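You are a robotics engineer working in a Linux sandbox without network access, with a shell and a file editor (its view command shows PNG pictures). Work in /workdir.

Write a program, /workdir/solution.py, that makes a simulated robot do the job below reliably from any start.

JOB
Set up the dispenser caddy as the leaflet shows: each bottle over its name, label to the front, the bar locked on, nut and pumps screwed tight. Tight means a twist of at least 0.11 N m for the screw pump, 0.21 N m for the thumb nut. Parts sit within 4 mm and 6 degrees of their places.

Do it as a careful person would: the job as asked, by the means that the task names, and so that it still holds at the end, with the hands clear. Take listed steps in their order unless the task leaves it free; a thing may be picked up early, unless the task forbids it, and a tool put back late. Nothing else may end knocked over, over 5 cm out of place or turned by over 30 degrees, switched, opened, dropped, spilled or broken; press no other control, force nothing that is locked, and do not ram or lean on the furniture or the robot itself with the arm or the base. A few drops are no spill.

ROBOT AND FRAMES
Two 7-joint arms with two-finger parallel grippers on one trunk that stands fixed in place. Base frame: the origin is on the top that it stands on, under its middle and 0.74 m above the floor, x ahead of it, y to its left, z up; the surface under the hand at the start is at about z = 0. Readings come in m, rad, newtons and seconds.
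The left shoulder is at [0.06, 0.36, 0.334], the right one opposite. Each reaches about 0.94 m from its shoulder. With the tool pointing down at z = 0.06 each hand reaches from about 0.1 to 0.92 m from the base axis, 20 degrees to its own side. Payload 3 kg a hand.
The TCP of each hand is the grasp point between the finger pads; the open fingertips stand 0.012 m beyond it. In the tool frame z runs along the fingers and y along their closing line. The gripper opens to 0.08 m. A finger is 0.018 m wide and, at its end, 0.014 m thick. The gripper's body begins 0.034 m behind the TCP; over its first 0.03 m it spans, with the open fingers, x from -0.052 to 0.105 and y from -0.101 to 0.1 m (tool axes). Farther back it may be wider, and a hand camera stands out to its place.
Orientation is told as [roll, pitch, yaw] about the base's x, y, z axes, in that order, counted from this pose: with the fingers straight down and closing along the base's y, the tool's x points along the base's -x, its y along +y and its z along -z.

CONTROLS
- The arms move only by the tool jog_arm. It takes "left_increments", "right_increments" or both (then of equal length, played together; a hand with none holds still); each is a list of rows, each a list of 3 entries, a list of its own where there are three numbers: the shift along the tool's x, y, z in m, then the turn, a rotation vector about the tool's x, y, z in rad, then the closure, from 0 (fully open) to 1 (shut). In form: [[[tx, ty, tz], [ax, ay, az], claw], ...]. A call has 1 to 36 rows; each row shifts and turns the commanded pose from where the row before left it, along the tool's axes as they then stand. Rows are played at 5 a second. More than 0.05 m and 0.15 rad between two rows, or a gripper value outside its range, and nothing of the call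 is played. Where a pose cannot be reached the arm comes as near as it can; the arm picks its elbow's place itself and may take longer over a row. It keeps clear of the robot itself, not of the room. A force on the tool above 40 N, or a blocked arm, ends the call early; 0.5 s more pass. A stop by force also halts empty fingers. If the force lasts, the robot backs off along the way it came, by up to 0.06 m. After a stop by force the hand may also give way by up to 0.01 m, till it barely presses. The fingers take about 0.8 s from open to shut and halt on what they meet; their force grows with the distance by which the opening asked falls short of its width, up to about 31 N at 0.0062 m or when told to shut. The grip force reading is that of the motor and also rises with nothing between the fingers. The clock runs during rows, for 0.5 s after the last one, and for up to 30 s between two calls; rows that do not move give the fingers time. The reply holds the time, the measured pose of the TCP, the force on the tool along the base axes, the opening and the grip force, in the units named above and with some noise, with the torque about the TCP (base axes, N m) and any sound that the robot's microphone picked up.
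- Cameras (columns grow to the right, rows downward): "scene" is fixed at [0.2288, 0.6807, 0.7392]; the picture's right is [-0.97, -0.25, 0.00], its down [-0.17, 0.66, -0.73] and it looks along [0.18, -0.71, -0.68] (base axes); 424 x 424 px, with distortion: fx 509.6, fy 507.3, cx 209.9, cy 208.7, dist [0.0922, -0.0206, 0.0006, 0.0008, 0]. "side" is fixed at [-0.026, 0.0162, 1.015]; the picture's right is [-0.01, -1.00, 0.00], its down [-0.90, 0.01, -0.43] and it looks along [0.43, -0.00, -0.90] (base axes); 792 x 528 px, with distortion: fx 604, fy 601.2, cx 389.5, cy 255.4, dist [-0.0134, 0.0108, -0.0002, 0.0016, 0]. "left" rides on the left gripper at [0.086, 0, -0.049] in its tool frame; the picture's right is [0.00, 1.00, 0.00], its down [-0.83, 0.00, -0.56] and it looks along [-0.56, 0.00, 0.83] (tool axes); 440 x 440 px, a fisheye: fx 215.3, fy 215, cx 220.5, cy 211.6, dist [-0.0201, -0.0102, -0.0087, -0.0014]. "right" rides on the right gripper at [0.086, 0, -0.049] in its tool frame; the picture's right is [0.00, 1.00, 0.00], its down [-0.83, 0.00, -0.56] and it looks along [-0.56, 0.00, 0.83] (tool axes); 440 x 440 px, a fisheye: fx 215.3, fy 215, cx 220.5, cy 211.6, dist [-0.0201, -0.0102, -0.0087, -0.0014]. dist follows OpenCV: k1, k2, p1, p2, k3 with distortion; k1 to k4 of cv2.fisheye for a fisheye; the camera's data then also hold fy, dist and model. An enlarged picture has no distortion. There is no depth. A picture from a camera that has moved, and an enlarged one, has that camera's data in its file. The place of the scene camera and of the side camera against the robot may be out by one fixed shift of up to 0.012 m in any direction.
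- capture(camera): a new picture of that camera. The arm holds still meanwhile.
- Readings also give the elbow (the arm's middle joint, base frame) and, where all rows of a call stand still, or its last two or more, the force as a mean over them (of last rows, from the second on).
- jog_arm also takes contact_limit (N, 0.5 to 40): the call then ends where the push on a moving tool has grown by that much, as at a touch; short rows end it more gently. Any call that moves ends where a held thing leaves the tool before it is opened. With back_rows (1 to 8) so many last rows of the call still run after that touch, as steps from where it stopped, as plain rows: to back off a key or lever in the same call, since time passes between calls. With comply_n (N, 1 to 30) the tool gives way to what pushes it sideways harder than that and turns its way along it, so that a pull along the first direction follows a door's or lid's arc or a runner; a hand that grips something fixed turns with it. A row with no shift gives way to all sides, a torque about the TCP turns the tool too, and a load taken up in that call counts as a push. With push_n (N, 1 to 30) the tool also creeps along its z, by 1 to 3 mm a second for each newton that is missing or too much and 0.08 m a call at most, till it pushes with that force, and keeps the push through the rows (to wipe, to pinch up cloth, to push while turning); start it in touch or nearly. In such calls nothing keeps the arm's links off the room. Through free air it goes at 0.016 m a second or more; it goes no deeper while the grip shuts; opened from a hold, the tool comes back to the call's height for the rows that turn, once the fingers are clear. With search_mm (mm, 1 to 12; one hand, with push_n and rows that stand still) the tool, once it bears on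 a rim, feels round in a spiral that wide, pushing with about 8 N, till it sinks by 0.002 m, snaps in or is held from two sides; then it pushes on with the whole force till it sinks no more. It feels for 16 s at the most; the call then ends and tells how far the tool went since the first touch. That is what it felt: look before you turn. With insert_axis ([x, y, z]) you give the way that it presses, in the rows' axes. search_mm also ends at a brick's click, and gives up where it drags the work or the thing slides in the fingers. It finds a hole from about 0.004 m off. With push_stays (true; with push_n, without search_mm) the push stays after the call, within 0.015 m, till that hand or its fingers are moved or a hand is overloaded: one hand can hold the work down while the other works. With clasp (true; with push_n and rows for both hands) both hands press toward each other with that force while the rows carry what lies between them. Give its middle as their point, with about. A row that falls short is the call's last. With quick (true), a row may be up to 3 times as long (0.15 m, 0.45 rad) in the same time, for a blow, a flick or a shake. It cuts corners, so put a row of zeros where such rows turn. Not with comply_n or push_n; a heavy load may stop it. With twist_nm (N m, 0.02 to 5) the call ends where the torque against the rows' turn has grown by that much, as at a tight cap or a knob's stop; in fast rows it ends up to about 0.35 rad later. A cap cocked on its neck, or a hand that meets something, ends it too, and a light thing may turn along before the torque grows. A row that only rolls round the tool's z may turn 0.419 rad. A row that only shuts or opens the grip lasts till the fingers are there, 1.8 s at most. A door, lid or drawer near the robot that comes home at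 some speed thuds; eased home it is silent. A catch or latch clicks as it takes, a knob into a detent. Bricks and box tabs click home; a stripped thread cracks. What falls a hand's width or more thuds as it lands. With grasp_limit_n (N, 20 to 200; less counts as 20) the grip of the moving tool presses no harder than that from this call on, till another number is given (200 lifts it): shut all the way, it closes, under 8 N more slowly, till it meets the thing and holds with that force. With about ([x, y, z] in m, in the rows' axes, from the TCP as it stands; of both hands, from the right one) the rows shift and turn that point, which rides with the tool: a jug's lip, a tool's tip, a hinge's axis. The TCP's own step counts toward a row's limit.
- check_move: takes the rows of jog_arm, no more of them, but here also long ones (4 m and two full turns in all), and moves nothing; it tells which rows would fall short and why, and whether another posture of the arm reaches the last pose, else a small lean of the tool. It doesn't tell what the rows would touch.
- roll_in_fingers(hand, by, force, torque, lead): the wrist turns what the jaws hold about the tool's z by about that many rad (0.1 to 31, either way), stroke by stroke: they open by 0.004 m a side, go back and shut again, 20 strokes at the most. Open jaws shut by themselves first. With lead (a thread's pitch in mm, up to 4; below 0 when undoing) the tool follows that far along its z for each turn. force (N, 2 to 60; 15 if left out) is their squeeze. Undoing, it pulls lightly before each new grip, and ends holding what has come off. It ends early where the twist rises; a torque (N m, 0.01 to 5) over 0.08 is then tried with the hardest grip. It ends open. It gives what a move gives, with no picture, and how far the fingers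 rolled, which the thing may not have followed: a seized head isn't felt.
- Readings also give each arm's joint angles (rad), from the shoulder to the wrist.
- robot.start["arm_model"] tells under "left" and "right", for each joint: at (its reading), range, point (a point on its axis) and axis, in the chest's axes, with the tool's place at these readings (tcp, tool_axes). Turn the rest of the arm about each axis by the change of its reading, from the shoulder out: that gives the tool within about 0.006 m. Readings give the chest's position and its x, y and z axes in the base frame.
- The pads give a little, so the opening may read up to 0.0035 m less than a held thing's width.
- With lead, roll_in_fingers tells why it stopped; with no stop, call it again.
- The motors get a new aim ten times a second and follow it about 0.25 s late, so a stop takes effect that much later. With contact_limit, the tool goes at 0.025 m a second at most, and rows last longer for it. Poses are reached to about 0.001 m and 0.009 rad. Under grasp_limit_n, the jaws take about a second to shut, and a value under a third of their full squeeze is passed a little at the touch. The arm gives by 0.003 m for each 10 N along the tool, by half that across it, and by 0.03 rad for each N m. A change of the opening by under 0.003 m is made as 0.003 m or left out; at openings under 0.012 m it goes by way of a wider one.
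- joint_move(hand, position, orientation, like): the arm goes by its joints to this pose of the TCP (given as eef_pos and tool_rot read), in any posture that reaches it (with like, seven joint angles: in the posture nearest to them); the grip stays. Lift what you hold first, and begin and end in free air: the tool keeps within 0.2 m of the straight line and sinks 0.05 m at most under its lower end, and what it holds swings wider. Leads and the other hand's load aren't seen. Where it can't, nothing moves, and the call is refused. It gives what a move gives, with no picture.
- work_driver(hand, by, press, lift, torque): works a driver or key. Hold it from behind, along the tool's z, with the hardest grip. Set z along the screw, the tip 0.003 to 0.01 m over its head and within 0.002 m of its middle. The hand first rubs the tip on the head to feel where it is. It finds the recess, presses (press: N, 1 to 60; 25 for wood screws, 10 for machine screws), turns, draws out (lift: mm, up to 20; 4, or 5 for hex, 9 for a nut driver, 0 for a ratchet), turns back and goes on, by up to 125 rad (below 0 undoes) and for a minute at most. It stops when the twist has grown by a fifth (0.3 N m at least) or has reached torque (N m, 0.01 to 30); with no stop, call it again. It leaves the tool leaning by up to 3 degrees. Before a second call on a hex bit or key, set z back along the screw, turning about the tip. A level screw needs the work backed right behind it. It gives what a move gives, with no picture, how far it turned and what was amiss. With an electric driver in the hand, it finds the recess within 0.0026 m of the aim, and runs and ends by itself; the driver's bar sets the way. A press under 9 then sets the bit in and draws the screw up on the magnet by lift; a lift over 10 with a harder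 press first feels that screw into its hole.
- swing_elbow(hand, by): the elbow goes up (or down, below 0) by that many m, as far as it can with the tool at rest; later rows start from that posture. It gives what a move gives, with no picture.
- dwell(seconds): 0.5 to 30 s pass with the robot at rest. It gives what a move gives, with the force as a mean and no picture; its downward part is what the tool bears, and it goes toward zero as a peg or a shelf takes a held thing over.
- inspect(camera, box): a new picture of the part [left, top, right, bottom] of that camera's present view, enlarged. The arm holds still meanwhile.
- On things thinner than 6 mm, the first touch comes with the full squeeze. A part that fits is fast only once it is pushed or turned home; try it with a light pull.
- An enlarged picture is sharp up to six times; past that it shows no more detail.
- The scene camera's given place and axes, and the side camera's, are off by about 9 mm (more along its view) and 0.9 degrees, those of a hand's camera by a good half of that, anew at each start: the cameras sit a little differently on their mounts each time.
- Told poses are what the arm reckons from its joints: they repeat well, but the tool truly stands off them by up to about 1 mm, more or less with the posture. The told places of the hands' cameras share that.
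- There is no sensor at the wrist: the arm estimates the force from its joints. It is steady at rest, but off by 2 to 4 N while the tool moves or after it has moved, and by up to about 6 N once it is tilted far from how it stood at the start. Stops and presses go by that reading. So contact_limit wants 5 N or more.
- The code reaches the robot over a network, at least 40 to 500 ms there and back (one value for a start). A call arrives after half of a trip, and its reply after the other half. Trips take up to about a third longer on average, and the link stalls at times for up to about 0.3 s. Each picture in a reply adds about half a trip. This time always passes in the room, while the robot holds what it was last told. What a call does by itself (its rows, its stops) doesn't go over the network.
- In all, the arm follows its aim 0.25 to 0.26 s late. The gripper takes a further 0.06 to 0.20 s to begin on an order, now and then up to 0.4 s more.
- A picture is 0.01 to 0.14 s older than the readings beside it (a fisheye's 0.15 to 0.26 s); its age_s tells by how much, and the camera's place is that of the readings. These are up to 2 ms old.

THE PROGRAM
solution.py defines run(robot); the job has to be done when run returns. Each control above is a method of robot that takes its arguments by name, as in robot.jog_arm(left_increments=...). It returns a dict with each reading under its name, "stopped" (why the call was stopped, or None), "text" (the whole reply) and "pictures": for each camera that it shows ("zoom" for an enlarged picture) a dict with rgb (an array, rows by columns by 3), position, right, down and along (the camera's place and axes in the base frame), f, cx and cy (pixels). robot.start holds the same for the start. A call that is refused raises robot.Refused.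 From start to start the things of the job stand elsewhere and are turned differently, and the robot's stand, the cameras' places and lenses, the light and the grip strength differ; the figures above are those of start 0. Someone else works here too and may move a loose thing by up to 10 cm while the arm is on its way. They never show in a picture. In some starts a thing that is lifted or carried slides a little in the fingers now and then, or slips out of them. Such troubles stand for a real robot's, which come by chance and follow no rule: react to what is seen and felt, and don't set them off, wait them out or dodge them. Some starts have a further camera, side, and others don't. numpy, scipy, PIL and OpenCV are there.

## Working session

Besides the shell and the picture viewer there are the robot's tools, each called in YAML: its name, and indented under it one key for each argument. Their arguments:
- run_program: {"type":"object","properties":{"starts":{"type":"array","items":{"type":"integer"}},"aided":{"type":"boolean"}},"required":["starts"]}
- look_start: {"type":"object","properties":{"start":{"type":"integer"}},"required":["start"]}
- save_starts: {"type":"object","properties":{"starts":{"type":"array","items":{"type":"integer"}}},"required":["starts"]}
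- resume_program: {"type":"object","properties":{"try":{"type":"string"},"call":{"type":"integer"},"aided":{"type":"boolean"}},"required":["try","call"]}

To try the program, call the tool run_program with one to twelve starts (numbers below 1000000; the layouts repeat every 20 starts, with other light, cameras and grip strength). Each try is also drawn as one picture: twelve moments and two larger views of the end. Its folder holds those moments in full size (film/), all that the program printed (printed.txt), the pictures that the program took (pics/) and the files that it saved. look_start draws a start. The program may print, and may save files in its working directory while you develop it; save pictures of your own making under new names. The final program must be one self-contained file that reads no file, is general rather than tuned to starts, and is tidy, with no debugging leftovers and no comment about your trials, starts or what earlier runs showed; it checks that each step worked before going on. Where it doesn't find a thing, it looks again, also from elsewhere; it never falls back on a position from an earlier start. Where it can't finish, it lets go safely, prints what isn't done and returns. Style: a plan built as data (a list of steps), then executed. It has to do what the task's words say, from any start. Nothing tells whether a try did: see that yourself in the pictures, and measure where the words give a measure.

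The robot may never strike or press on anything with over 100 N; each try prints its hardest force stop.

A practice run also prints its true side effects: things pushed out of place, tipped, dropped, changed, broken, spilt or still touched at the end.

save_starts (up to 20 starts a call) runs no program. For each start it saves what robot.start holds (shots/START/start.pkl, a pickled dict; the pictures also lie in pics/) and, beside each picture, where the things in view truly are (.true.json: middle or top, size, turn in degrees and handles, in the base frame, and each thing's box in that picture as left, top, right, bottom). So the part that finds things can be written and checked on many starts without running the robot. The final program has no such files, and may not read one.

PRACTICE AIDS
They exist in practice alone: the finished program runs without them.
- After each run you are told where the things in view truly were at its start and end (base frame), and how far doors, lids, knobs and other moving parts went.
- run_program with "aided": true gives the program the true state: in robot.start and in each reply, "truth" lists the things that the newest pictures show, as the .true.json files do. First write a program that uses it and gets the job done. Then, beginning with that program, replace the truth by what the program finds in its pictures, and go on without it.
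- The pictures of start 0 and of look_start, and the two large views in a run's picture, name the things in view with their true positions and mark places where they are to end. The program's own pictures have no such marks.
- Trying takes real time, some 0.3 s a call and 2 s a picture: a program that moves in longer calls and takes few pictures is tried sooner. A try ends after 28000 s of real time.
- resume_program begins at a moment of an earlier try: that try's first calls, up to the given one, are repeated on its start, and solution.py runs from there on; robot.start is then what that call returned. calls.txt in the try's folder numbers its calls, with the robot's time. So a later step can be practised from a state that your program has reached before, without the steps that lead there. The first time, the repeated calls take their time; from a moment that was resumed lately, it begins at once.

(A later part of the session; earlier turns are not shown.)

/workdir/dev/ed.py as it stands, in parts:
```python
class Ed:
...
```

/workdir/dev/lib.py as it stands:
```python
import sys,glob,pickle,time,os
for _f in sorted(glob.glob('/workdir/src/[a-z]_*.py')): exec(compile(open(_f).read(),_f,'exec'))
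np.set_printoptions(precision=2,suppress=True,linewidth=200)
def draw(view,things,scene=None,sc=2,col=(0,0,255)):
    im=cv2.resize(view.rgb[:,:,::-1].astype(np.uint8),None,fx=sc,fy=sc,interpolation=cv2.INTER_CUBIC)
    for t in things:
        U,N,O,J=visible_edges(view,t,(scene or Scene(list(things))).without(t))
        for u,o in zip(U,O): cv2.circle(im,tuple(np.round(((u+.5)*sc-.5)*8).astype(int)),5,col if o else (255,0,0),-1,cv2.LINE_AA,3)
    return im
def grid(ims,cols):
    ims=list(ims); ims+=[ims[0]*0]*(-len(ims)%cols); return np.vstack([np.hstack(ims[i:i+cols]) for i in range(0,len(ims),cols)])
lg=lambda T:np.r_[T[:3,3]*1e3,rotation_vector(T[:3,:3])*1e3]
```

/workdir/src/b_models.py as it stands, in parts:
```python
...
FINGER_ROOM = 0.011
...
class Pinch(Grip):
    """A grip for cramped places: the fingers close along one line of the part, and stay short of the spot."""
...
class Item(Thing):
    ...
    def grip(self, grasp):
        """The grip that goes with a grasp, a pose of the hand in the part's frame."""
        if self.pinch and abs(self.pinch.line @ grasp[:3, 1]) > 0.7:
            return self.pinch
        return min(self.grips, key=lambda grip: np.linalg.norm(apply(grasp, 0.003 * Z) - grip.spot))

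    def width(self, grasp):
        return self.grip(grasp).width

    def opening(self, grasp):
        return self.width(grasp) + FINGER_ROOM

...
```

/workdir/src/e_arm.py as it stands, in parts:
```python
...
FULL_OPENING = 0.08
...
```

```bash
cd /workdir && cat src/b_models.py; cat dev/extra.py; cat dev/resume.txt
```

```text
# ------------------------------------------------------------------ models
# Each thing stands on its own z = 0; x runs along the caddy towards the post, -y is the front.

POCKETS = {'shampoo': -0.096, 'conditioner': -0.026, 'body wash': 0.044}
POST = 0.112
POCKET_FLOOR, CADDY_TOP, POST_TOP, BAR_TOP, STUD_TOP = 0.008, 0.024, 0.098, 0.104, 0.118
BAR_MIDDLE = 0.003
NUT_LOOSE, NUT_PITCH = 0.111, 0.00125
COLLAR_TIGHT, COLLAR_LOOSE, COLLAR_PITCH = 0.108, 0.114, 0.003
TUBE, TUBE_WIDTH = 0.078, 0.0048
STAND_HOLES, STAND_TOP = (-0.065, 0.0, 0.065), 0.094
LABEL = (-0.017, 0.017), (0.029, 0.066)
BOTTLE_HALF = 0.023
REST_TOP = 0.012
PUMP_ROLL = 1.17
FINGER_ROOM = 0.011
SHOULDERS = {'left': np.array([0.06, 0.36, 0.334]), 'right': np.array([0.06, -0.36, 0.334])}
CAMERA, CAMERA_SLANT = np.array([0.086, 0, -0.049]), 0.597


def square(half, z, x):
    return np.array([(x + i * half, j * half, z) for i, j in ((-1, -1), (1, -1), (1, 1), (-1, 1))])


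def caddy_shape():
    stud = lathe([(0.0039, POST_TOP), (0.0039, STUD_TOP - 0.001), (0.003, STUD_TOP)], 'brass', POST, 16)
    return Shape([box(0.13, 0.034, (0, CADDY_TOP), 'dark'), rod(0.008, CADDY_TOP, POST_TOP, 'brass', POST), stud],
                 [(square(0.0245, CADDY_TOP, x), Z) for x in POCKETS.values()])


def bottle_shape(colour):
    """The upright faces of a white bottle take on the colour of the table: they count as pale."""
    return Shape([box(BOTTLE_HALF, BOTTLE_HALF, (0, 0.090), 'pale' if colour == 'white' else colour, 0.0015),
                  lathe([(0.011, 0.090), (0.0114, 0.110), (0.0103, 0.112)], colour)], [(ring(0.0088, 0.112), Z)])


def bar_shape():
    holes = [(0.013, x - BAR_MIDDLE) for x in POCKETS.values()] + [(0.0048, POST - BAR_MIDDLE)]
    return Shape([box(0.123, 0.019, (0, 0.006), 'brass')],
                 [(ring(radius, z, x), facing) for radius, x in holes for z, facing in ((0, -Z), (0.006, Z))],
                 [ring(radius - 0.001, 0.003, x) for radius, x in holes])


def nut_shape():
    wheel = lathe([(0.014, 0.007), (0.0148, 0.008), (0.0148, 0.020), (0.014, 0.021)], 'brass')
    return Shape([wheel, rod(0.009, 0, 0.007, 'brass')], [(ring(0.0045, 0), -Z)], turned=True)


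def pump_shape():
    """Its z = 0 is the underside of the collar."""
    head = lathe([(0.0088, 0.0293), (0.0094, 0.0303), (0.0094, 0.0394), (0.0083, 0.041)], 'brass')
    tube = lathe([(0.0012, -TUBE), (TUBE_WIDTH / 2, 0.004 - TUBE), (TUBE_WIDTH / 2, 0)], 'white', sides=12)
    bend = (0.008, 0.0357, 0), (0.0247, 0.0357, 0), (0.0271, 0.0349, 0.63), (0.0291, 0.031, 1.26)
    spout = [apply(frame((0, -y, z), rotation((QUARTER + slant) * X)), ring(0.003, 0, sides=12))
             for y, z, slant in bend]
    return Shape([rod(0.0146, 0, 0.0183, 'brass'), rod(0.004, 0.0183, 0.0293, 'brass', sides=12), head,
                  Solid(np.vstack(spout[:2]), 'brass'), Solid(np.vstack(spout[1:]), 'brass'), tube], spacing=0.003)


def stand_shape():
    walls = [box(xs, 0.024, (0.008, 0.086), 'wood') for xs in ((-0.095, -0.086), (0.086, 0.095))]
    return Shape([box(0.095, 0.045, (0, 0.008), 'wood'), box(0.095, 0.024, (0.086, STAND_TOP), 'wood')] + walls,
                 [(ring(0.004, STAND_TOP, x, 12), Z) for x in STAND_HOLES])


def rest_shape():
    ends = [box(xs, 0.026, (0, 0.012), 'wood') for xs in ((-0.0745, -0.0665), (0.0665, 0.0745))]
    return Shape([box(0.0665, 0.004, (0, 0.012), 'wood')] + ends)


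def leaflet_shape():
    outline = ((-0.096, 0), (0.089, 0.265), (0.096, 0))
    return Shape([Solid([(x, y, z) for x in (-0.21, 0.21) for y, z in outline], 'print')], spacing=0.01)


@lru_cache(None)
def hand_shape(millimetres):
    """The gripper at an opening, in the tool's frame."""
    solids = [box(0.021, 0.101, (-0.055, -0.034)), box(0.032, 0.103, (-0.108, -0.048)),
              box((-0.052, -0.03), 0.03, (-0.092, -0.046)), box((0.074, 0.106), 0.015, (-0.078, -0.04)),
              box((0.03, 0.09), 0.009, (-0.13, -0.066)), rod(0.052, -0.26, -0.105, sides=12)]
    for side in (-1, 1):
        def slab(half, inner, outer, z):
            return [(x, side * (millimetres / 2000 + y), z) for x in (-half, half) for y in (inner, outer)]
        solids += [Solid(slab(0.009, 0, 0.014, 0.012) + slab(0.009, 0, 0.015, -0.007)),
                   Solid(slab(0.0095, 0.007, 0.016, -0.004) + slab(0.0105, 0.017, 0.032, -0.022)),
                   Solid(slab(0.0105, 0.011, 0.032, -0.022) + slab(0.0105, 0.011, 0.034, -0.036))]
    return Shape(solids)


def hand_at(pose, opening):
    return Thing(hand_shape(round(opening * 1000)), pose)


def limb(a, b, radius):
    return Thing(Shape([rod(radius, 0, np.linalg.norm(b - a), sides=8)]), frame(a, rotation(turn_onto(Z, b - a))))


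def robot_body():
    """The feet of both arms and the mast between them."""
    foot = Shape([rod(0.07, 0, 0.42, sides=12), box((-0.155, 0.04), 0.095, (0, 0.11))], spacing=0.012)
    mast = Shape([rod(0.055, 0, 0.04, sides=12), box((-0.04, 0.045), 0.035, (0, 0.7))], spacing=0.008)
    return [Thing(foot, frame(shoulder * (1, 1, 0))) for shoulder in SHOULDERS.values()] + [Thing(mast, frame())]


@dataclass
class Grip:
    """A point of a part at which the fingers can close on it."""
    spot: np.ndarray
    width: float
    sides: int      # from how many ways round its z they can come

    @property
    def round(self):
        return self.sides > 4


@dataclass
class Pinch(Grip):
    """A grip for cramped places: the fingers close along one line of the part, and stay short of the spot."""
    line: np.ndarray
    backs: tuple


@dataclass(eq=False)
class Item(Thing):
    """A thing on the table, with what is known about finding and handling it."""
    name: str = ''
    rests: tuple = (frame(),)   # the poses in which it rests, but for their place and yaw
    twins: tuple = ()           # changes of its pose that are hard to tell from afar
    same: tuple = (frame(),)    # changes of its pose that leave its shape as it is
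    grips: tuple = ()           # the best first
    pinch: Pinch = None
    goals: tuple = ()           # the places in which it is to end
    tries: list = field(default_factory=list)   # the arms and poses with which it has been reached for

    @property
    def sides(self):
        return self.grips[0].sides if self.grips else 0

    @property
    def spot(self):
        return self.grips[0].spot if self.grips else self.shape.middle

    def grip(self, grasp):
        """The grip that goes with a grasp, a pose of the hand in the part's frame."""
        if self.pinch and abs(self.pinch.line @ grasp[:3, 1]) > 0.7:
            return self.pinch
        return min(self.grips, key=lambda grip: np.linalg.norm(apply(grasp, 0.003 * Z) - grip.spot))

    def width(self, grasp):
        return self.grip(grasp).width

    def opening(self, grasp):
        return self.width(grasp) + FINGER_ROOM

    def drift(self, pose):
        """How far its parts are from where another pose has them."""
        return np.linalg.norm(apply(pose, self.shape.corners) - self.corners, axis=1).max()

    def tried(self, arm, hand):
        return sum(other is arm and np.dot(separation(pose, hand), (1, 0.1)) < 0.04 for other, pose in self.tries)


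def lying(shape, roll=0.0, slope=0.0):
    """The pose of a shape on the table, its z along -y."""
    pose = spin((QUARTER - slope) * X) @ spin(roll * Z)
    return shifted(pose, -lowest(shape, pose) * Z)


def overturned(shape):
    return frame(shape.high[2] * Z, rotation(HALF * X))


def make_bottle(name, colour):
    shape = bottle_shape(colour)
    grips = [Grip(z * Z, 2 * BOTTLE_HALF, 4) for z in (0.085, 0.07, 0.045, 0.02)]
    return Item(shape, name=name + ' bottle', rests=(frame(), lying(shape)), same=[spin(a * Z) for a in angles(4)],
                grips=grips + [Grip(0.103 * Z, 0.0228, 12)])


def make_bar():
    """Where there is no room beside it, the fingertips go into two of its holes."""
    shape = bar_shape()
    return Item(shape, name='bar', rests=(frame(), frame(REST_TOP * Z)), same=(frame(), overturned(shape)),
                twins=[frame(z * Z) @ spin(a * Z) for z in (0, -REST_TOP, REST_TOP) for a in (0, HALF)][1:],
                grips=[Grip(np.array([x, 0, 0.004]), 0.038, 2) for x in (0.006, -0.064, 0.075)],
                pinch=Pinch(np.array([0.006, 0, 0.0125]), 0.047, 2, X, (0, 0.0012, 0.0025, 0.0038, 0.005)))


def make_nut():
    shape = nut_shape()
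    rests = frame(), overturned(shape), lying(shape), lying(shape, slope=-TURN / 24), lying(shape, slope=0.63)
    return Item(shape, name='nut', rests=rests, same=[spin(a * Z) for a in angles(12)],
                grips=[Grip(z * Z, 0.03, 12) for z in (0.0145, 0.0075)])


def make_pump():
    shape = pump_shape()
    grips = [Grip(z * Z, 0.0295 if z > 0 else TUBE_WIDTH, 12) for z in (0.016, 0.01, -0.03, -0.05, -0.068)]
    return Item(shape, name='pump', rests=[lying(shape, roll) for roll in (-PUMP_ROLL, PUMP_ROLL)],
                twins=[spin(a * Z) for a in angles(8)[1:]], grips=grips,
                pinch=Pinch(0.0205 * Z, 0.041, 2, Z, (0.0163,)))


bar=j.bar
for lean,flip in ((0.8,0),(0.35,1),(0.55,0),(0.0,0)):
  try:
    j.examine(bar); out('bar',err(bar)); room=Room(j.scene); opts=[]
    for grp in holds_on(bar,bar.pose,3):
        if bar.grip(grp[0][1]) is bar.pinch:
            for _,gr in grp:
                H=bar.pose@gr
                if abs(HALF-tilt_of(H)-lean)<.05 and (lean==0 or (H[2,0]>0)!=bool(flip)) and hand_at(H,.05).corners[:,2].min()>.0004:
                    for a in j.arms: opts.append((a.strain(H),a,gr))
                    break
    _,arm,gr=by_cost(opts)[0]; j.use(arm); out('PINCH',lean,arm.side,gr[:3,3]*1e3,'fits',hand_fits(arm,bar.pose@gr,bar.opening(gr),room))
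    j.refit(bar,j.approach(arm,bar,gr),[0.3*RESTING,RESTING])
    try: arm.take(bar,gr)
    finally: out('opening',arm.opening,arm.reading('contact_force'),arm.reading('finger_force'))
    P0=arm.pose
    arm.go([shifted(P0,.04*Z)],SLOW,contact_limit=14); arm.go([shifted(P0,.12*Z),shifted(P0,.12*Z+.1*Y),shifted(P0,.12*Z+.05*X),shifted(P0,.05*Z)]); arm.look(bar.corners); out('held',arm.opening,err(bar),arm.reading('contact_force'))
    j.set_down(arm,Place(standing(bar.pose[:3,3]*(1,1,0),heading(bar.pose[:3,0])))); arm.let_go()
  except Trouble as t:
    out('TROUBLE',t); j.stand_back()
036_start36 406 0
```

```bash
cd /workdir/dev && mv extra.py extra_pinch.txt && cat ed.py && cat drop.py && cat drops.sh && cat d11.py && nproc
```

```text
class Ed:
    def __init__(s,name): s.p='/workdir/'+(name if '/' in name else __import__('glob').glob(f'/workdir/src/{name}_*.py')[0][9:]); s.s=open(s.p).read()
    def __call__(s,a,b):
        assert a in s.s,'NOT FOUND: '+a; s.s=s.s.replace(a,b); s.save()
    def between(s,a,b,new):
        i=s.s.index(a); k=s.s.index(b,i) if b else len(s.s); s.s=s.s[:i]+new+s.s[k:]; s.save()
    def save(s): open(s.p,'w').write(s.s)
"""drop.py KIND first count : a part is dropped somewhere on its way; can the planner go on?"""
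import sys; __name__='x'; exec(open('sim.py').read())
ATTEMPTS=0 if sys.argv[1] in("bar","nut") else -2
kind,first,count=sys.argv[1],int(sys.argv[2]),int(sys.argv[3])
def dropped(seed):
    rng=np.random.default_rng(seed); n=seed%20; j,rb=setup(n); j.take_stock([],j.items,0); j.scene.back=max(t.corners[:,0].max() for t in (j.caddy,j.leaflet))
    for a in j.arms: j.rig.readings.update(rb.set(a.side,PARKING[a.side]))
    B=list(j.bottles.values()); rng.shuffle(B); done=B[:rng.integers(3)] if kind=='bottle' else B+[j.bar]*(kind!='bar')+[j.nut]*(kind=='pump')
    for p in done: j.fit_in(p,p.goals[0].offset)
    part={'bottle':B[2],'bar':j.bar,'nut':j.nut,'pump':j.pumps[0]}[kind]; room=Room(j.scene.without(part)); p0=part.middle
    seen=[]; P0=part.pose; old=Arm.follow_load
    def fl(a):
        old(a)
        if a.held is part and lowest(part.shape,part.pose)>.02: seen.append(part.pose)
    Arm.follow_load=fl; Arm.look=lambda a,p=None:([fl(a) for _ in range(3)],V(a))[1]
    if kind=='pump':
        nm=list(POCKETS); rng.shuffle(nm); k=rng.integers(3); up=[p for p in j.pumps if tilt_of(p.pose)<.1]
        for p,name in list(zip(up,nm))[:k]: j.fit_in(p,standing((POCKETS[name],0,COLLAR_TIGHT),0))
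        j.left=[n for n in nm if not any(p.name=='pump' and abs(o[0,3]-POCKETS[n])<.01 for p,o in j.fitted.items())]; part=j.pump_for(j.left[0]); room=Room(j.scene.without(part))
    j.bring(lambda:part); Arm.follow_load=old; Arm.look=lambda a,p=None:V(a); j.log=[]; part.tries=[]
    for a in j.arms: j.rig.readings.update(rb.set(a.side,PARKING[a.side]))
    Q=seen[rng.integers(len(seen))]
    for k in range(4000):
        c=apply(Q,part.shape.middle)+rng.normal(size=3)*({'bar':.008,'nut':.04}.get(kind,.03)+k*.0002)
        rest=part.rests[1]@spin(rng.integers(4)*QUARTER*Z) if kind=='bottle' else part.rests[0] if kind=='bar' else part.rests[rng.integers(min(3,len(part.rests)))]
        P=spin((heading(Q[:3,0])+rng.normal()*(.1+k*.002) if kind=='bar' else rng.uniform(0,TURN))*Z)@rest; part.pose=shifted(P,(c-apply(P,part.shape.middle))*(1,1,0))
        inside=min(t.shape.distance(apply(inverse(t.pose),apply(part.pose,part.shape.skin))).min() for t in room.scene.things)
        if room.gap(part)>.0005 and inside>0: break
    j.truth[part]=part.pose; return j,part,room,done
if sys.argv[0]=='drop.py':
  for seed in range(first,first+count):
    j,part,room,done=dropped(seed); t0=time.time(); msg='OK'; d=f'{part.middle} z{part.pose[:3,2]} gap {room.gap(part)*1e3:.0f}'
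    step=replace(PLAN[{'bottle':1,'bar':2,'nut':3,'pump':4}[kind]]); said=[]
    if kind=='bottle': step.names=sorted([(n,) for n,b in j.bottles.items() if b not in done],key=lambda n:j.bottles[n[0]] is part)
    if kind=='nut': step.action=lambda j:j.bring(lambda:part)
    if kind=='pump': step.names=[(n,) for n in j.left]; step.action=lambda j,n:j.fit_in(j.bring(lambda:j.pump_for(n)),j.necks[n].offset)
    _p=print; print=lambda *a:said.append(str(a[-1])[:40]) if a[0]!='done:' else 0
    left=carry_out(j,step); print=_p
    if said: msg=('FAIL ' if left else 'ok ')+f'{set(said)} {d}'
    print(seed,msg,f'{time.time()-t0:.0f}s',' '.join(j.log),flush=True)
# drops.sh KIND count [first]
export OMP_NUM_THREADS=1; cd /workdir/dev; F=${3:-0}; (timeout 570 python3 drop.py $1 $F $2 > /tmp/d1.txt 2>&1 & timeout 570 python3 drop.py $1 $((F+$2)) $2 > /tmp/d2.txt 2>&1; wait); cat /tmp/d1.txt /tmp/d2.txt > /tmp/d_$1.txt; echo "$(grep -c ' OK \| ok ' /tmp/d_$1.txt) of $(wc -l < /tmp/d_$1.txt) ok, $(grep -c DRAW /tmp/d_$1.txt) with draws"; grep -v ' OK ' /tmp/d_$1.txt | cut -c1-200
"""d11.py KIND seeds : top views of dropped parts, with counts of touches and ways"""
import sys; A=sys.argv[1:]; sys.argv=['x',A[0],'0','0']; exec(open('drop.py').read())
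def top(j,part,label):
    im=np.full((330,400,3),255,np.uint8); px=lambda p:np.c_[200-(p[:,1]-part.middle[1])*650,165-(p[:,0]-part.middle[0])*650].astype(np.int32)
    for t in sorted(j.scene.things,key=lambda t:t is part):
        for s in t.shape.solids:
            c=apply(t.pose,s.corners); h=c[:,2].max(); cv2.fillConvexPoly(im,cv2.convexHull(px(c)),(0,0,255) if t is part else (int(220-min(h,.15)*1200),)*3)
    cv2.line(im,*px(np.array([[0,j.scene.right],[.8,j.scene.right]])).tolist(),(255,0,0))
    cv2.putText(im,label,(4,16),0,.5,(0,0,0)); return im
ims=[]
for seed in map(int,A[1:]):
    j,part,room,done=dropped(seed); room=Room(j.scene.without(part))
    T=[(a,h) for h in touches_on(part) for a in j.arms if a.strain(h)<np.inf]; F=[(a,h) for a,h in T if hand_fits(a,h,0,room)>SNUG]
    W=ways_along(part,j.arms,room,.28)
    ims.append(top(j,part,f'{seed} touches {len(T)} fit {len(F)} ways {len(W)}'))
cv2.imwrite('v/a.png',grid(ims,4))
2
```

```bash
cd /workdir/dev && cat sim.py && cat harness.py
```

```text
"""kinematic stand-in: sim.py [-m] starts"""
import sys; sys.path.insert(0,"/workdir/dev")
exec(open("/workdir/dev/lib.py").read()); from t8 import layout
RIGHT={0:-.602,2:-.602,4:-.558,7:-.718,8:-.682,10:-.502,14:-.594,15:-.606,16:-.61,17:-.566,19:-.642,13:-.606}
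class Fake:
    class Refused(Exception): pass
    def __init__(s,n):
        s.start=pickle.load(open(f'/workdir/shots/{n}/start.pkl','rb')); s.calls=0
    def set(s,side,pose,q=None):
        a=s.job.rig.arms[side]; q=a.posture(pose) if q is None else q; s.calls+=1
        r={'stopped':None,'text':'',f'{side}_eef_pos':pose[:3,3],f'{side}_tool_rot':Rotation.from_matrix(pose[:3,:3]@DOWN).as_euler('xyz')}
        if q is None: 0 and print('   !no IK',side,pose[:3,3])
        else:
            r[f'{side}_joint angles']=q; P=a.linkage.forward(q)[1]; r[f'{side}_elbow']=P[3]
            s.miny=min(getattr(s,'miny',1),P[2:5,1].min()-s.job.scene.right)
        return r
    def jog_arm(s,left_increments=None,right_increments=None,**k):
        side='left' if left_increments else 'right'; a=s.job.rig.arms[side]; pose=a.pose
        for t,w,c in left_increments or right_increments: pose=pose@frame(t,rotation(w))
        r=s.set(side,pose); w=(1-c)*.08
        if c==1: w=a.held_width if a.held else s.target
        r[f'{side}_gripper_width']=w; r['stopped']='torque' if 'twist_nm' in k and s.job.nut.goals[0].turned>37.9 else None; return r
    def joint_move(s,hand,position,orientation,like): return s.set(hand,frame(position,Rotation.from_euler('xyz',orientation).as_matrix()@DOWN),np.array(like))
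    def check_move(s,**k): return dict(text='every row is in reach')
    def dwell(s,**k): return dict(stopped=None)
    def roll_in_fingers(s,hand,**k):
        p=s.job.rig.arms[hand].pose; p[2,3]=.1185; return dict(s.set(hand,p),text='rose to the torque')
class V:
    def __init__(s,a): s.eye=apply(a.pose,CAMERA); s.detail=None
swivelled=lambda t,*a:t.pose
Arm.look=lambda a,p=None:V(a)
read_label=lambda *a:True
calibrate=lambda *a:0
Scene.find_sides=lambda *a:None
class J(Job):
    def take_stock(j,views,items,slack,anew=None):
        for it in items:
            if it.pose is None: it.pose=j.truth[it]
        if j.rest.pose is None: j.rest.pose=j.rest0
    def refit(j,*a,**k): pass
    def approach(j,arm,part,grasp):
        j.rig.robot.target=part.width(grasp); return Job.approach(j,arm,part,grasp)
    def check_all(j): j.views_of(j.caddy,2,j.arms); j.leave()
    def watch(j,part,view):
        part.pose[2,3]=max(part.pose[2,3],.108 if part.name=='pump' else .104); o=inverse(j.caddy.pose)@part.pose
        if part.name=='pump' and part.goals[0].turned>12.7: o=o@spin(.5*Z)
        return o
    def plan_stroke(j,*a):
        r=Job.plan_stroke(j,*a); j.log[-1]+=r[0].side[0]; return r
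    def plan_pick(j,part,f=1):
        if f>1: j.log.append('FINE')
        t=time.time(); r=Job.plan_pick(j,part,f)
        if not r: return
        gp=hand_fits(r[0],part.pose@r[1],part.opening(r[1]),Room(j.scene)); j.log+=[f'[{gp*1e3:.1f}]']*int(gp<.003); j.log.append(f"{part.name[:4]}:{r[0].side[0]}{np.degrees(HALF-tilt_of(part.pose@r[1])):.0f}"+(f'({time.time()-t:.0f}s)' if time.time()-t>15 else '')+('/slide' if len(r[2])>1 else '')+('/LEN' if abs(r[1][2,1])>.7 else '/TUBE' if r[1][2,3]<-.015 else '/NECK' if part.sides==4 and part.grip(r[1]).round else '')); return r
    def draw_out(j,part):
        p=part.pose; j.rig.robot.target=0; t=time.time(); Job.draw_out(j,part); j.log.append(f'DRAW{np.linalg.norm(p[:3,3]-part.pose[:3,3])*100:.0f}({time.time()-t:.0f}s)')
    def set_down(j,arm,place):
        r=Job.set_down(j,arm,place); j.placed=(arm.held,place.pose); j.log[-1]+='>'+(place.anchor.name[:4] if place.anchor else 'TABLE')+f"{np.degrees(HALF-tilt_of(arm.pose)):.0f}"; return r
    def deliver(j,*a):
        Job.deliver(j,*a); it,P=j.placed; it.pose=P
        if it is j.nut and -.5<P[2,2]<-.1: it.pose=frame(P[:3,3]*(1,1,0)+.0148*Z,rotation(turn_onto(P[:3,2],P[:3,2]*(1,1,0)))@P[:3,:3])
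def setup(n,seed=0,move=False):
    rng=np.random.default_rng(n+100*seed); rb=Fake(n); j=J(rb); rb.job=j; j.log=[]; T=layout(n); j.truth={}; j.scene.right=RIGHT.get(n,-.58); j.scene.left=.65
    names={'dispenser caddy':[j.caddy],'pump stand':[j.stand],'leaflet':[j.leaflet],'locking bar':[j.bar],'thumb nut':[j.nut],'screw pump':list(j.pumps),**{k+' bottle':[b] for k,b in j.bottles.items()}}; lie=[]
    for t in T:
        if names.get(t['name']):
            it=names[t['name']].pop()
            if t['tilt']>20: lie.append((it,t)); continue
            P=standing(0*Z,np.radians(t['yaw'])); it.pose=shifted(P,np.array(t['centre'])-apply(P,it.shape.middle))
            if abs(it.pose[2,3])<.0011: it.pose[2,3]=0
    if j.nut.pose is None: j.nut.pose=frame((.26,-.2,0))
    for it in names['screw pump']: lie.append((it,dict(centre=[.3,-.35,0])))
    j.rest.pose=j.rest0=j.bar.pose@frame((.005,0,-REST_TOP))
    for it,t in lie:
        room=Room(j.scene)
        for k in range(300):
            if t['centre'][2]>.018 and t['centre'][2]<.03:
                rest=lying(it.shape,PUMP_ROLL*float(os.environ.get('SG',-1))); z=np.array([.33,-.944,0]); P=standing(0*Z,heading(z)-heading(rest[:3,2]))@rest; it.pose=shifted(P,(np.array(t['centre'])+rng.normal(size=3)*k*.0001-apply(P,(it.shape.low+it.shape.high)/2))*(1,1,0)+.008*Z)
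                if room.gap(it)>-.001: break
                continue
            rest=it.rests[rng.integers(2)]; P=standing(0*Z,np.radians(t.get('yaw',0))-heading(rest[:3,0]) if k<20 and not move else rng.uniform(0,TURN))@rest; it.pose=shifted(P,(np.array(t['centre'])+rng.normal(size=3)*k*.0004-apply(P,(it.shape.low+it.shape.high)/2))*(1,1,0))
            if room.gap(it)>.0005: break
    if move and seed%2==0: j.nut.pose=j.nut.pose@j.nut.rests[1]
    if move:
        for it in rng.choice([*j.bottles.values(),j.nut,j.caddy,j.stand][:5],2,replace=False):
            room,p0=Room(j.scene.without(it)),it.pose
            for k in range(100):
                it.pose=nudged(p0,np.r_[rng.uniform(.03,.1)*compass(rng.uniform(0,TURN)),0,0,rng.normal()*.3],it.middle)
                if room.gap(it)>.015: break
            else: it.pose=p0
    for it in j.items: j.truth[it]=it.pose; it.pose=None
    j.rest.pose=None; return j,rb
def trial(n,seed=0,move=False):
    j,rb=setup(n,seed,move); t0=time.time(); msg='OK'
    try:
        for step in PLAN:
            for names in step.names: getattr(j,step.action.__name__)(*names)
    except Trouble as e: msg=f'TROUBLE {step.task.format(*names)[:25]}: {e}'
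    print(n,msg,f'{time.time()-t0:.0f}s calls {rb.calls} wall {rb.miny:.2f}',' '.join(j.log),flush=True); return j
if __name__=='__main__':
    A=sys.argv[1:]; seed=int(A.pop(0)[2:]) if A[0].startswith('-m') else 0
    for n in map(int,A): j=trial(n,seed,seed>0)
"""dev only: wraps the program's namespace with logging; also replays logs offline"""
import pickle,time,os,sys,traceback,builtins,numpy as np,cv2
np.set_printoptions(precision=2,suppress=True,linewidth=220)
TN={'caddy':'dispenser caddy','bar':'locking bar','nut':'thumb nut','pump':'screw pump'}
def pack(r):
    r=dict(r); r['pictures']={k:dict(p,rgb=cv2.imencode('.png',np.asarray(p['rgb']))[1]) for k,p in (r.get('pictures') or {}).items()}; return r
def unpack(r):
    r=dict(r); r['pictures']={k:dict(p,rgb=cv2.imdecode(p['rgb'],1)) for k,p in r['pictures'].items()}; return r
def records(path):
    with open(path,'rb') as f:
        while True:
            try: yield pickle.load(f)
            except (EOFError,pickle.UnpicklingError): return
class Stop(BaseException): pass
class Proxy:
    def __init__(s,robot,out,save=True):
        s.r=robot; s.Refused=robot.Refused; s.n=0; s.out=out; s.truth={}; s.t=0
        s.f=open('calls.pkl','wb') if save else None
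        s.start=s.note('start',{},robot.start)
    def note(s,name,k,r):
        if s.f: pickle.dump((name,k,pack(r)),s.f); s.f.flush()
        if r.get('truth') and r.get('pictures'):
            for n in {t['name'] for t in r['truth']}:
                new=[t for t in r['truth'] if t['name']==n]
                s.truth[n]=new+([t for t in s.truth.get(n,[]) if all(np.linalg.norm(np.subtract(t['centre'],u['centre']))>.02 for u in new)][:3-len(new)] if n=='screw pump' else [])
        s.t=r.get('t',s.t)
        return {k:v for k,v in r.items() if k!='truth'}
    def __getattr__(s,name):
        def f(**k):
            s.n+=1
            try: r=getattr(s.r,name)(**k)
            except s.Refused as e:
                s.out('REFUSED',name,e)
                if s.f: pickle.dump((name,k,dict(refused=str(e),pictures={})),s.f)
                raise
            if isinstance(s.r,Replay): s.n=s.r.i
            ex=[x for x in r['text'].split('\n') if x.strip() and not x.startswith(('left_','right_','chest','t:','head pan','truth')) and 'joints allow' not in x and 'every row' not in x and not x.startswith('hardest press') and 'another posture' not in x]
            if ex and name not in('capture','inspect'):
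                h=k.get('hand') or ('left' if 'left_increments' in k else 'right')
                s.out('   >',name,h[0],r.get(h+'_eef_pos'),r.get(h+'_contact_force'),' | '.join(ex).replace("the force on the tool changed by as much as was asked; the commanded pose now lies on the row's line, as far along as the tool got",'CONTACT')[:230])
            return s.note(name,k,r)
        return f
class Replay:
    class Refused(Exception): pass
    def __init__(s,path,stop=10**9):
        s.R=list(records(path)); s.i=0; s.start=unpack(s.R[0][2]); s.stop=stop
    def __getattr__(s,name):
        def f(**k):
            while name!='check_move' and s.i+1<len(s.R) and s.R[s.i+1][0]=='check_move': s.i+=1
            if s.i+1>=min(len(s.R),s.stop+1): raise Stop('end of log')
            if s.R[s.i+1][0]!=name:
                if name=='check_move': return dict(text='every row is in reach')
                raise Stop(f'diverged at {s.i+1}: {name} vs {s.R[s.i+1][0]}')
            s.i+=1; r=s.R[s.i][2]
            if 'refused' in r: raise s.Refused(r['refused'])
            return unpack(r)
        return f
def instrument(g,robot,save=True,logfile='log.txt'):
    F=open(logfile,'w') if logfile else sys.stdout; t0=time.time(); P=None
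    def out(*a): builtins.print(f'[{P.n if P else 0:4d} {P.t if P else 0:5.0f} {time.time()-t0:4.0f}]',*a,file=F,flush=True)
    P=Proxy(robot,out,save); g['P']=P; g['out']=out
    def pr(*a):
        out('##',*a)
        if isinstance(a[-1],Exception) and not isinstance(a[-1],g['Trouble']): out('BUG',traceback.format_exc())
        if save and not str(a[0]).startswith('done'): builtins.print(P.n,*a)
    g['print']=pr
    def err(item,pose=None):
        pose=item.pose if pose is None else pose
        if pose is None: return 'None'
        m=g['apply'](pose,(item.shape.low+item.shape.high)/2); T=P.truth.get(TN.get(item.name,item.name)); tilt=np.degrees(g['tilt_of'](pose)); yaw=np.degrees(g['heading'](pose[:3,0]))
        s=f'{(pose[:3,3]*1e3).round(1)} y{yaw:.0f} t{tilt:.1f}'
        if T:
            t=min(T,key=lambda t:np.linalg.norm(t['centre']-m)); s+=f' err{((m-t["centre"])*1e3).round(1)} dy{(yaw-t["yaw"]+180)%360-180:.0f} T{t["tilt"]}'
        return s
    g['err']=err; last={}
    def wrap(owner,name,after=None,before=None):
        fn=owner[name] if isinstance(owner,dict) else getattr(owner,name)
        def w(*a,**k):
            if before: before(*a,**k)
            r=fn(*a,**k)
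            if after: after(r,*a,**k)
            return r
        if isinstance(owner,dict): owner[name]=w
        else: setattr(owner,name,w)
    g['hook']=wrap; J=g['Job']; fs=lambda f:f's{f.support:.1f} m{f.match:.2f} o{f.outline:.2f}'
    wrap(J,'__init__',lambda r,j,*a:g.update(JOB=j))
    E=g['Evidence']; wrap(E,'follow',lambda r,*a:last.update(fit=r))
    wrap(g,'locate',lambda r,item,gs,views,sc:out(f' locate {item.name} v{len(views)}',fs(r),f'sc{r.score*1e4:.0f}',err(item,r.pose) if r.pose is not None else None))
    wrap(J,'confirm',lambda r,j,item,*a:(not r or not last['fit'].present) and out(' confirm',item.name,r,fs(last['fit']),err(item)))
    fn=J.refit
    def refit(j,item,*a,**k):
        p0=item.pose
        try: fn(j,item,*a,**k)
        finally: f=last['fit']; st=g['step_between'](p0,f.pose,p0[:3,3]); out(' refit',item.name,fs(f),'d',(st[:3]*1e3).round(1),np.degrees(st[3:]).round(1),err(item,f.pose))
    J.refit=refit
    wrap(g,'calibrate',lambda r,m,item,*a:out('calibrate',round(r*1e3,2),(m.error[:3,3]*1e3).round(1),(g['rotation_vector'](m.error[:3,:3])*1e3).round(1),err(item)))
    pat=[]
    wrap(g,'lettering',lambda r,*a:pat.append(None if r is None else round(float(r)*1e3,1)))
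    wrap(g,'read_label',lambda r,b,*a:(out(' label',r,pat,err(b)),pat.clear()))
    def gr(grasp): return f'spot{(grasp[:3,3]*1e3).round(1)} z{grasp[:3,2].round(2)} x{grasp[:3,0].round(2)}'
    wrap(J,'plan_pick',lambda r,j,part,*a:out('NO PICK',part.name) if not r else out('PICK',part.name,r[0].side,gr(r[1]),'out',(r[2][-1]*1e3).round()))
    wrap(g['Arm'],'draw',lambda r,arm,hand,sh:out('DRAW',arm.side,hand[:3,3].round(3),hand[:3,2].round(2),(sh*1e3).round()))
    wrap(J,'set_down',lambda r,j,arm,pl:out('SET',arm.held.name,r,'z',round((arm.held.pose[2,3]-pl.pose[2,3])*1e3,1),'on',pl.anchor.name if pl.anchor else ('table',pl.pose[:3,3].round(2),pl.pose[2,2].round(1))))
    wrap(J,'plan_stroke',lambda r,j,part,*a:out('TURN',part.name,r[0].side,round(r[2],2),round(float(part.goals[0].turned),2)))
    def snap(r,j,*a):
        if save: pickle.dump(dict(poses=[i.pose for i in j.all],rest=j.rest.pose,fitted=[(j.all.index(p),o) for p,o in j.fitted.items()],threads=[(p.turned,p.first_yaw) for p in [j.nut.goals[0],*j.necks.values()]],cams=[(a.camera.error,a.camera.table) for a in j.arms],table=(j.scene.left,j.scene.right,j.scene.back)),open(f'state_{P.n}.pkl','wb'))
    wrap(J,'__init__',lambda r,j,*a:setattr(j,'all',list(j.items)))
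    wrap(J,'examine',snap); wrap(J,'fit_in',snap); wrap(J,'get_bearings',snap)
    wrap(g['Scene'],'find_sides',lambda r,s,*a:out('table',round(s.left,3),round(s.right,3),round(s.back,3)))
    return P
def restore(g,S):
    J=g['Job']; init=J.__init__
    def new(j,robot):
        init(j,robot); j.rest.pose=S['rest']; [(setattr(p,'turned',t[0]),setattr(p,'first_yaw',t[1])) for p,t in zip([j.nut.goals[0],*j.necks.values()],S['threads'] if isinstance(S.get('threads'),list) else [])]; j.scene.left,j.scene.right,j.scene.back=S['table']
        for i,p in zip(j.all,S['poses']): i.pose=p
        for a,(e,t) in zip(j.arms,S['cams']): a.camera.error,a.camera.table=e,t
        for i,o in S['fitted']: j.fit_in(j.all[i],o)
        P=g['PLAN']; P[0].action=lambda j:os.path.exists('/workdir/dev/extra.py') and exec(open('/workdir/dev/extra.py').read(),dict(g,j=j)); names=list(g['POCKETS'])
        P[1].names=[(n,) for n in names if j.bottles[n] not in j.fitted]; P[2].names=[()]*(j.bar not in j.fitted); P[3].names=[()]*(j.nut not in j.fitted)
        P[4].names=[(n,) for n in names if not any(p.name=='pump' and abs(o[0,3]-g['POCKETS'][n])<.01 for p,o in j.fitted.items())]
        P[:]=[s for s in P if s.names][:S.get('steps',9)]
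    J.__init__=new
def wrapped(g):
    run=g['run']
    def go(robot):
        resumed=robot.start['t']>1
        if resumed:
            folder,n,*steps=open('/workdir/dev/resume.txt').read().split(); folder='/workdir/runs/'+folder; start={}
            for i,(_,_,r) in zip(range(int(n)+1),records(folder+'/calls.pkl')): start.update({k:v for k,v in r.items() if k not in('pictures','refused')})
            robot.start={**start,**robot.start}
        P=instrument(g,robot)
        if resumed: restore(g,dict(pickle.load(open(f'{folder}/state_{n}.pkl','rb')),steps=int(steps[0])+1 if steps else 9))
        try: run(P)
        except Exception: g['out'](traceback.format_exc()); builtins.print(traceback.format_exc()[-600:])
        g['out']('END')
    return go
```

```bash
cd /workdir/dev && cat > /tmp/e.py <<'EOF'
from ed import Ed
b=Ed('b')
b('''    sides: int      # from how many ways round its z they can come

''','''    sides: int      # from how many ways round its z they can come
    room: float = FINGER_ROOM   # how much wider they open

''')
b('''    line: np.ndarray
    backs: tuple
''','''    line: tuple = (0, 0, 1)
    backs: tuple = (0,)
''')
b('''        if self.pinch and abs(self.pinch.line @ grasp[:3, 1]) > 0.7:''','''        if self.pinch and abs(grasp[:3, 1] @ self.pinch.line) > 0.7:''')
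b('''        return self.width(grasp) + FINGER_ROOM
''','''        return self.width(grasp) + self.grip(grasp).room
''')
b('''Pinch(np.array([0.006, 0, 0.0125]), 0.047, 2, X, (0, 0.0012, 0.0025, 0.0038, 0.005))''','''Pinch(np.array([0.006, 0, 0.0125]), 0.048, 2, 0.008, X, (0, 0.0012, 0.0025, 0.0038, 0.005))''')
b('''Pinch(0.0205 * Z, 0.041, 2, Z, (0.0163,))''','''Pinch(0.0205 * Z, 0.041, 2, backs=(0.0163,))''')
e=Ed('e')
e('''        self.held = None
        if self.closure == 1:
            self.grip(min(self.opening + FINGER_ROOM, FULL_OPENING))
''','''        widest, self.held = self.held.opening(self.grasp) if self.held else FULL_OPENING, None
        if self.closure == 1:
            self.grip(min(self.opening + FINGER_ROOM, widest))
''')
EOF
PYTHONPATH=. python3 /tmp/e.py; cd .. ; grep -n "def turn_onto" -A8 src/a_geom.py; cat build.sh; head -20 dev/lib.py; ./build.sh; cd dev; ./drops.sh bar 30
```

```text
112:def turn_onto(a, b):
113-    """The shortest rotation vector that takes one direction to another."""
114-    axis = np.cross(a, b)
115-    return unit(axis) * np.arctan2(np.linalg.norm(axis), a @ b)
116-
117-
118-def unit(vector):
119-    return vector / (np.linalg.norm(vector, axis=-1, keepdims=True) + 1e-12)
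120-
#!/bin/bash
# build.sh [final]
cd /workdir; cat src/[a-z]_*.py > solution.py
[ "$1" = final ] || printf "\n\nimport sys; sys.path.insert(0,'/workdir/dev'); import harness; run = harness.wrapped(globals())\n" >> solution.py
python3 -m py_compile solution.py && wc -l solution.py
import sys,glob,pickle,time,os
for _f in sorted(glob.glob('/workdir/src/[a-z]_*.py')): exec(compile(open(_f).read(),_f,'exec'))
np.set_printoptions(precision=2,suppress=True,linewidth=200)
def draw(view,things,scene=None,sc=2,col=(0,0,255)):
    im=cv2.resize(view.rgb[:,:,::-1].astype(np.uint8),None,fx=sc,fy=sc,interpolation=cv2.INTER_CUBIC)
    for t in things:
        U,N,O,J=visible_edges(view,t,(scene or Scene(list(things))).without(t))
        for u,o in zip(U,O): cv2.circle(im,tuple(np.round(((u+.5)*sc-.5)*8).astype(int)),5,col if o else (255,0,0),-1,cv2.LINE_AA,3)
    return im
def grid(ims,cols):
    ims=list(ims); ims+=[ims[0]*0]*(-len(ims)%cols); return np.vstack([np.hstack(ims[i:i+cols]) for i in range(0,len(ims),cols)])
lg=lambda T:np.r_[T[:3,3]*1e3,rotation_vector(T[:3,:3])*1e3]
2270 solution.py
44 of 60 ok, 3 with draws
0 FAIL {'there is no way to take the bar and put '} [0.5  0.08 0.  ] z[0. 0. 1.] gap 1 11s FINE FINE
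3 FAIL {'there is no way to take the bar and put '} [0.47 0.13 0.  ] z[0. 0. 1.] gap 7 13s FINE FINE
4 FAIL {'there is no way to take the bar and put '} [0.27 0.02 0.  ] z[0. 0. 1.] gap 12 12s FINE FINE
8 FAIL {'there is no way to take the bar and put '} [ 0.44 -0.02  0.  ] z[0. 0. 1.] gap 12 13s FINE FINE
11 FAIL {'there is no way to take the bar and put '} [0.29 0.08 0.  ] z[0. 0. 1.] gap 1 27s FINE FINE
16 FAIL {'there is no way to take the bar and put '} [0.46 0.02 0.  ] z[0. 0. 1.] gap 17 12s FINE FINE
19 FAIL {'there is no way to take the bar and put '} [ 0.41 -0.05  0.  ] z[0. 0. 1.] gap 7 11s FINE FINE
20 FAIL {'there is no way to take the bar and put '} [0.5  0.09 0.  ] z[0. 0. 1.] gap 1 11s FINE FINE
23 FAIL {'there is no way to take the bar and put '} [0.47 0.14 0.  ] z[0. 0. 1.] gap 5 12s FINE FINE
26 FAIL {'there is no way to take the bar and put '} [ 0.31 -0.01  0.  ] z[0. 0. 1.] gap 7 15s FINE FINE
28 FAIL {'there is no way to take the bar and put '} [ 0.43 -0.04  0.  ] z[0. 0. 1.] gap 2 13s FINE FINE
32 FAIL {'there is no way to take the bar and put '} [0.47 0.01 0.  ] z[0. 0. 1.] gap 3 11s FINE FINE
39 FAIL {'there is no way to take the bar and put '} [ 0.41 -0.05  0.  ] z[0. 0. 1.] gap 6 11s FINE FINE
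42 FAIL {'there is no way to take the bar and put '} [0.51 0.08 0.  ] z[0. 0. 1.] gap 6 12s FINE FINE
45 FAIL {'there is no way to take the bar and put '} [0.47 0.09 0.  ] z[0. 0. 1.] gap 2 13s FINE FINE
48 FAIL {'there is no way to take the bar and put '} [ 0.44 -0.03  0.  ] z[0. 0. 1.] gap 12 13s FINE FINE
```

```bash
cd /workdir/dev && export OMP_NUM_THREADS=1 && python3 d11.py bar 0 3 4 8 11 16 19 23 26 28 32 42
```

```text
(no output)
```

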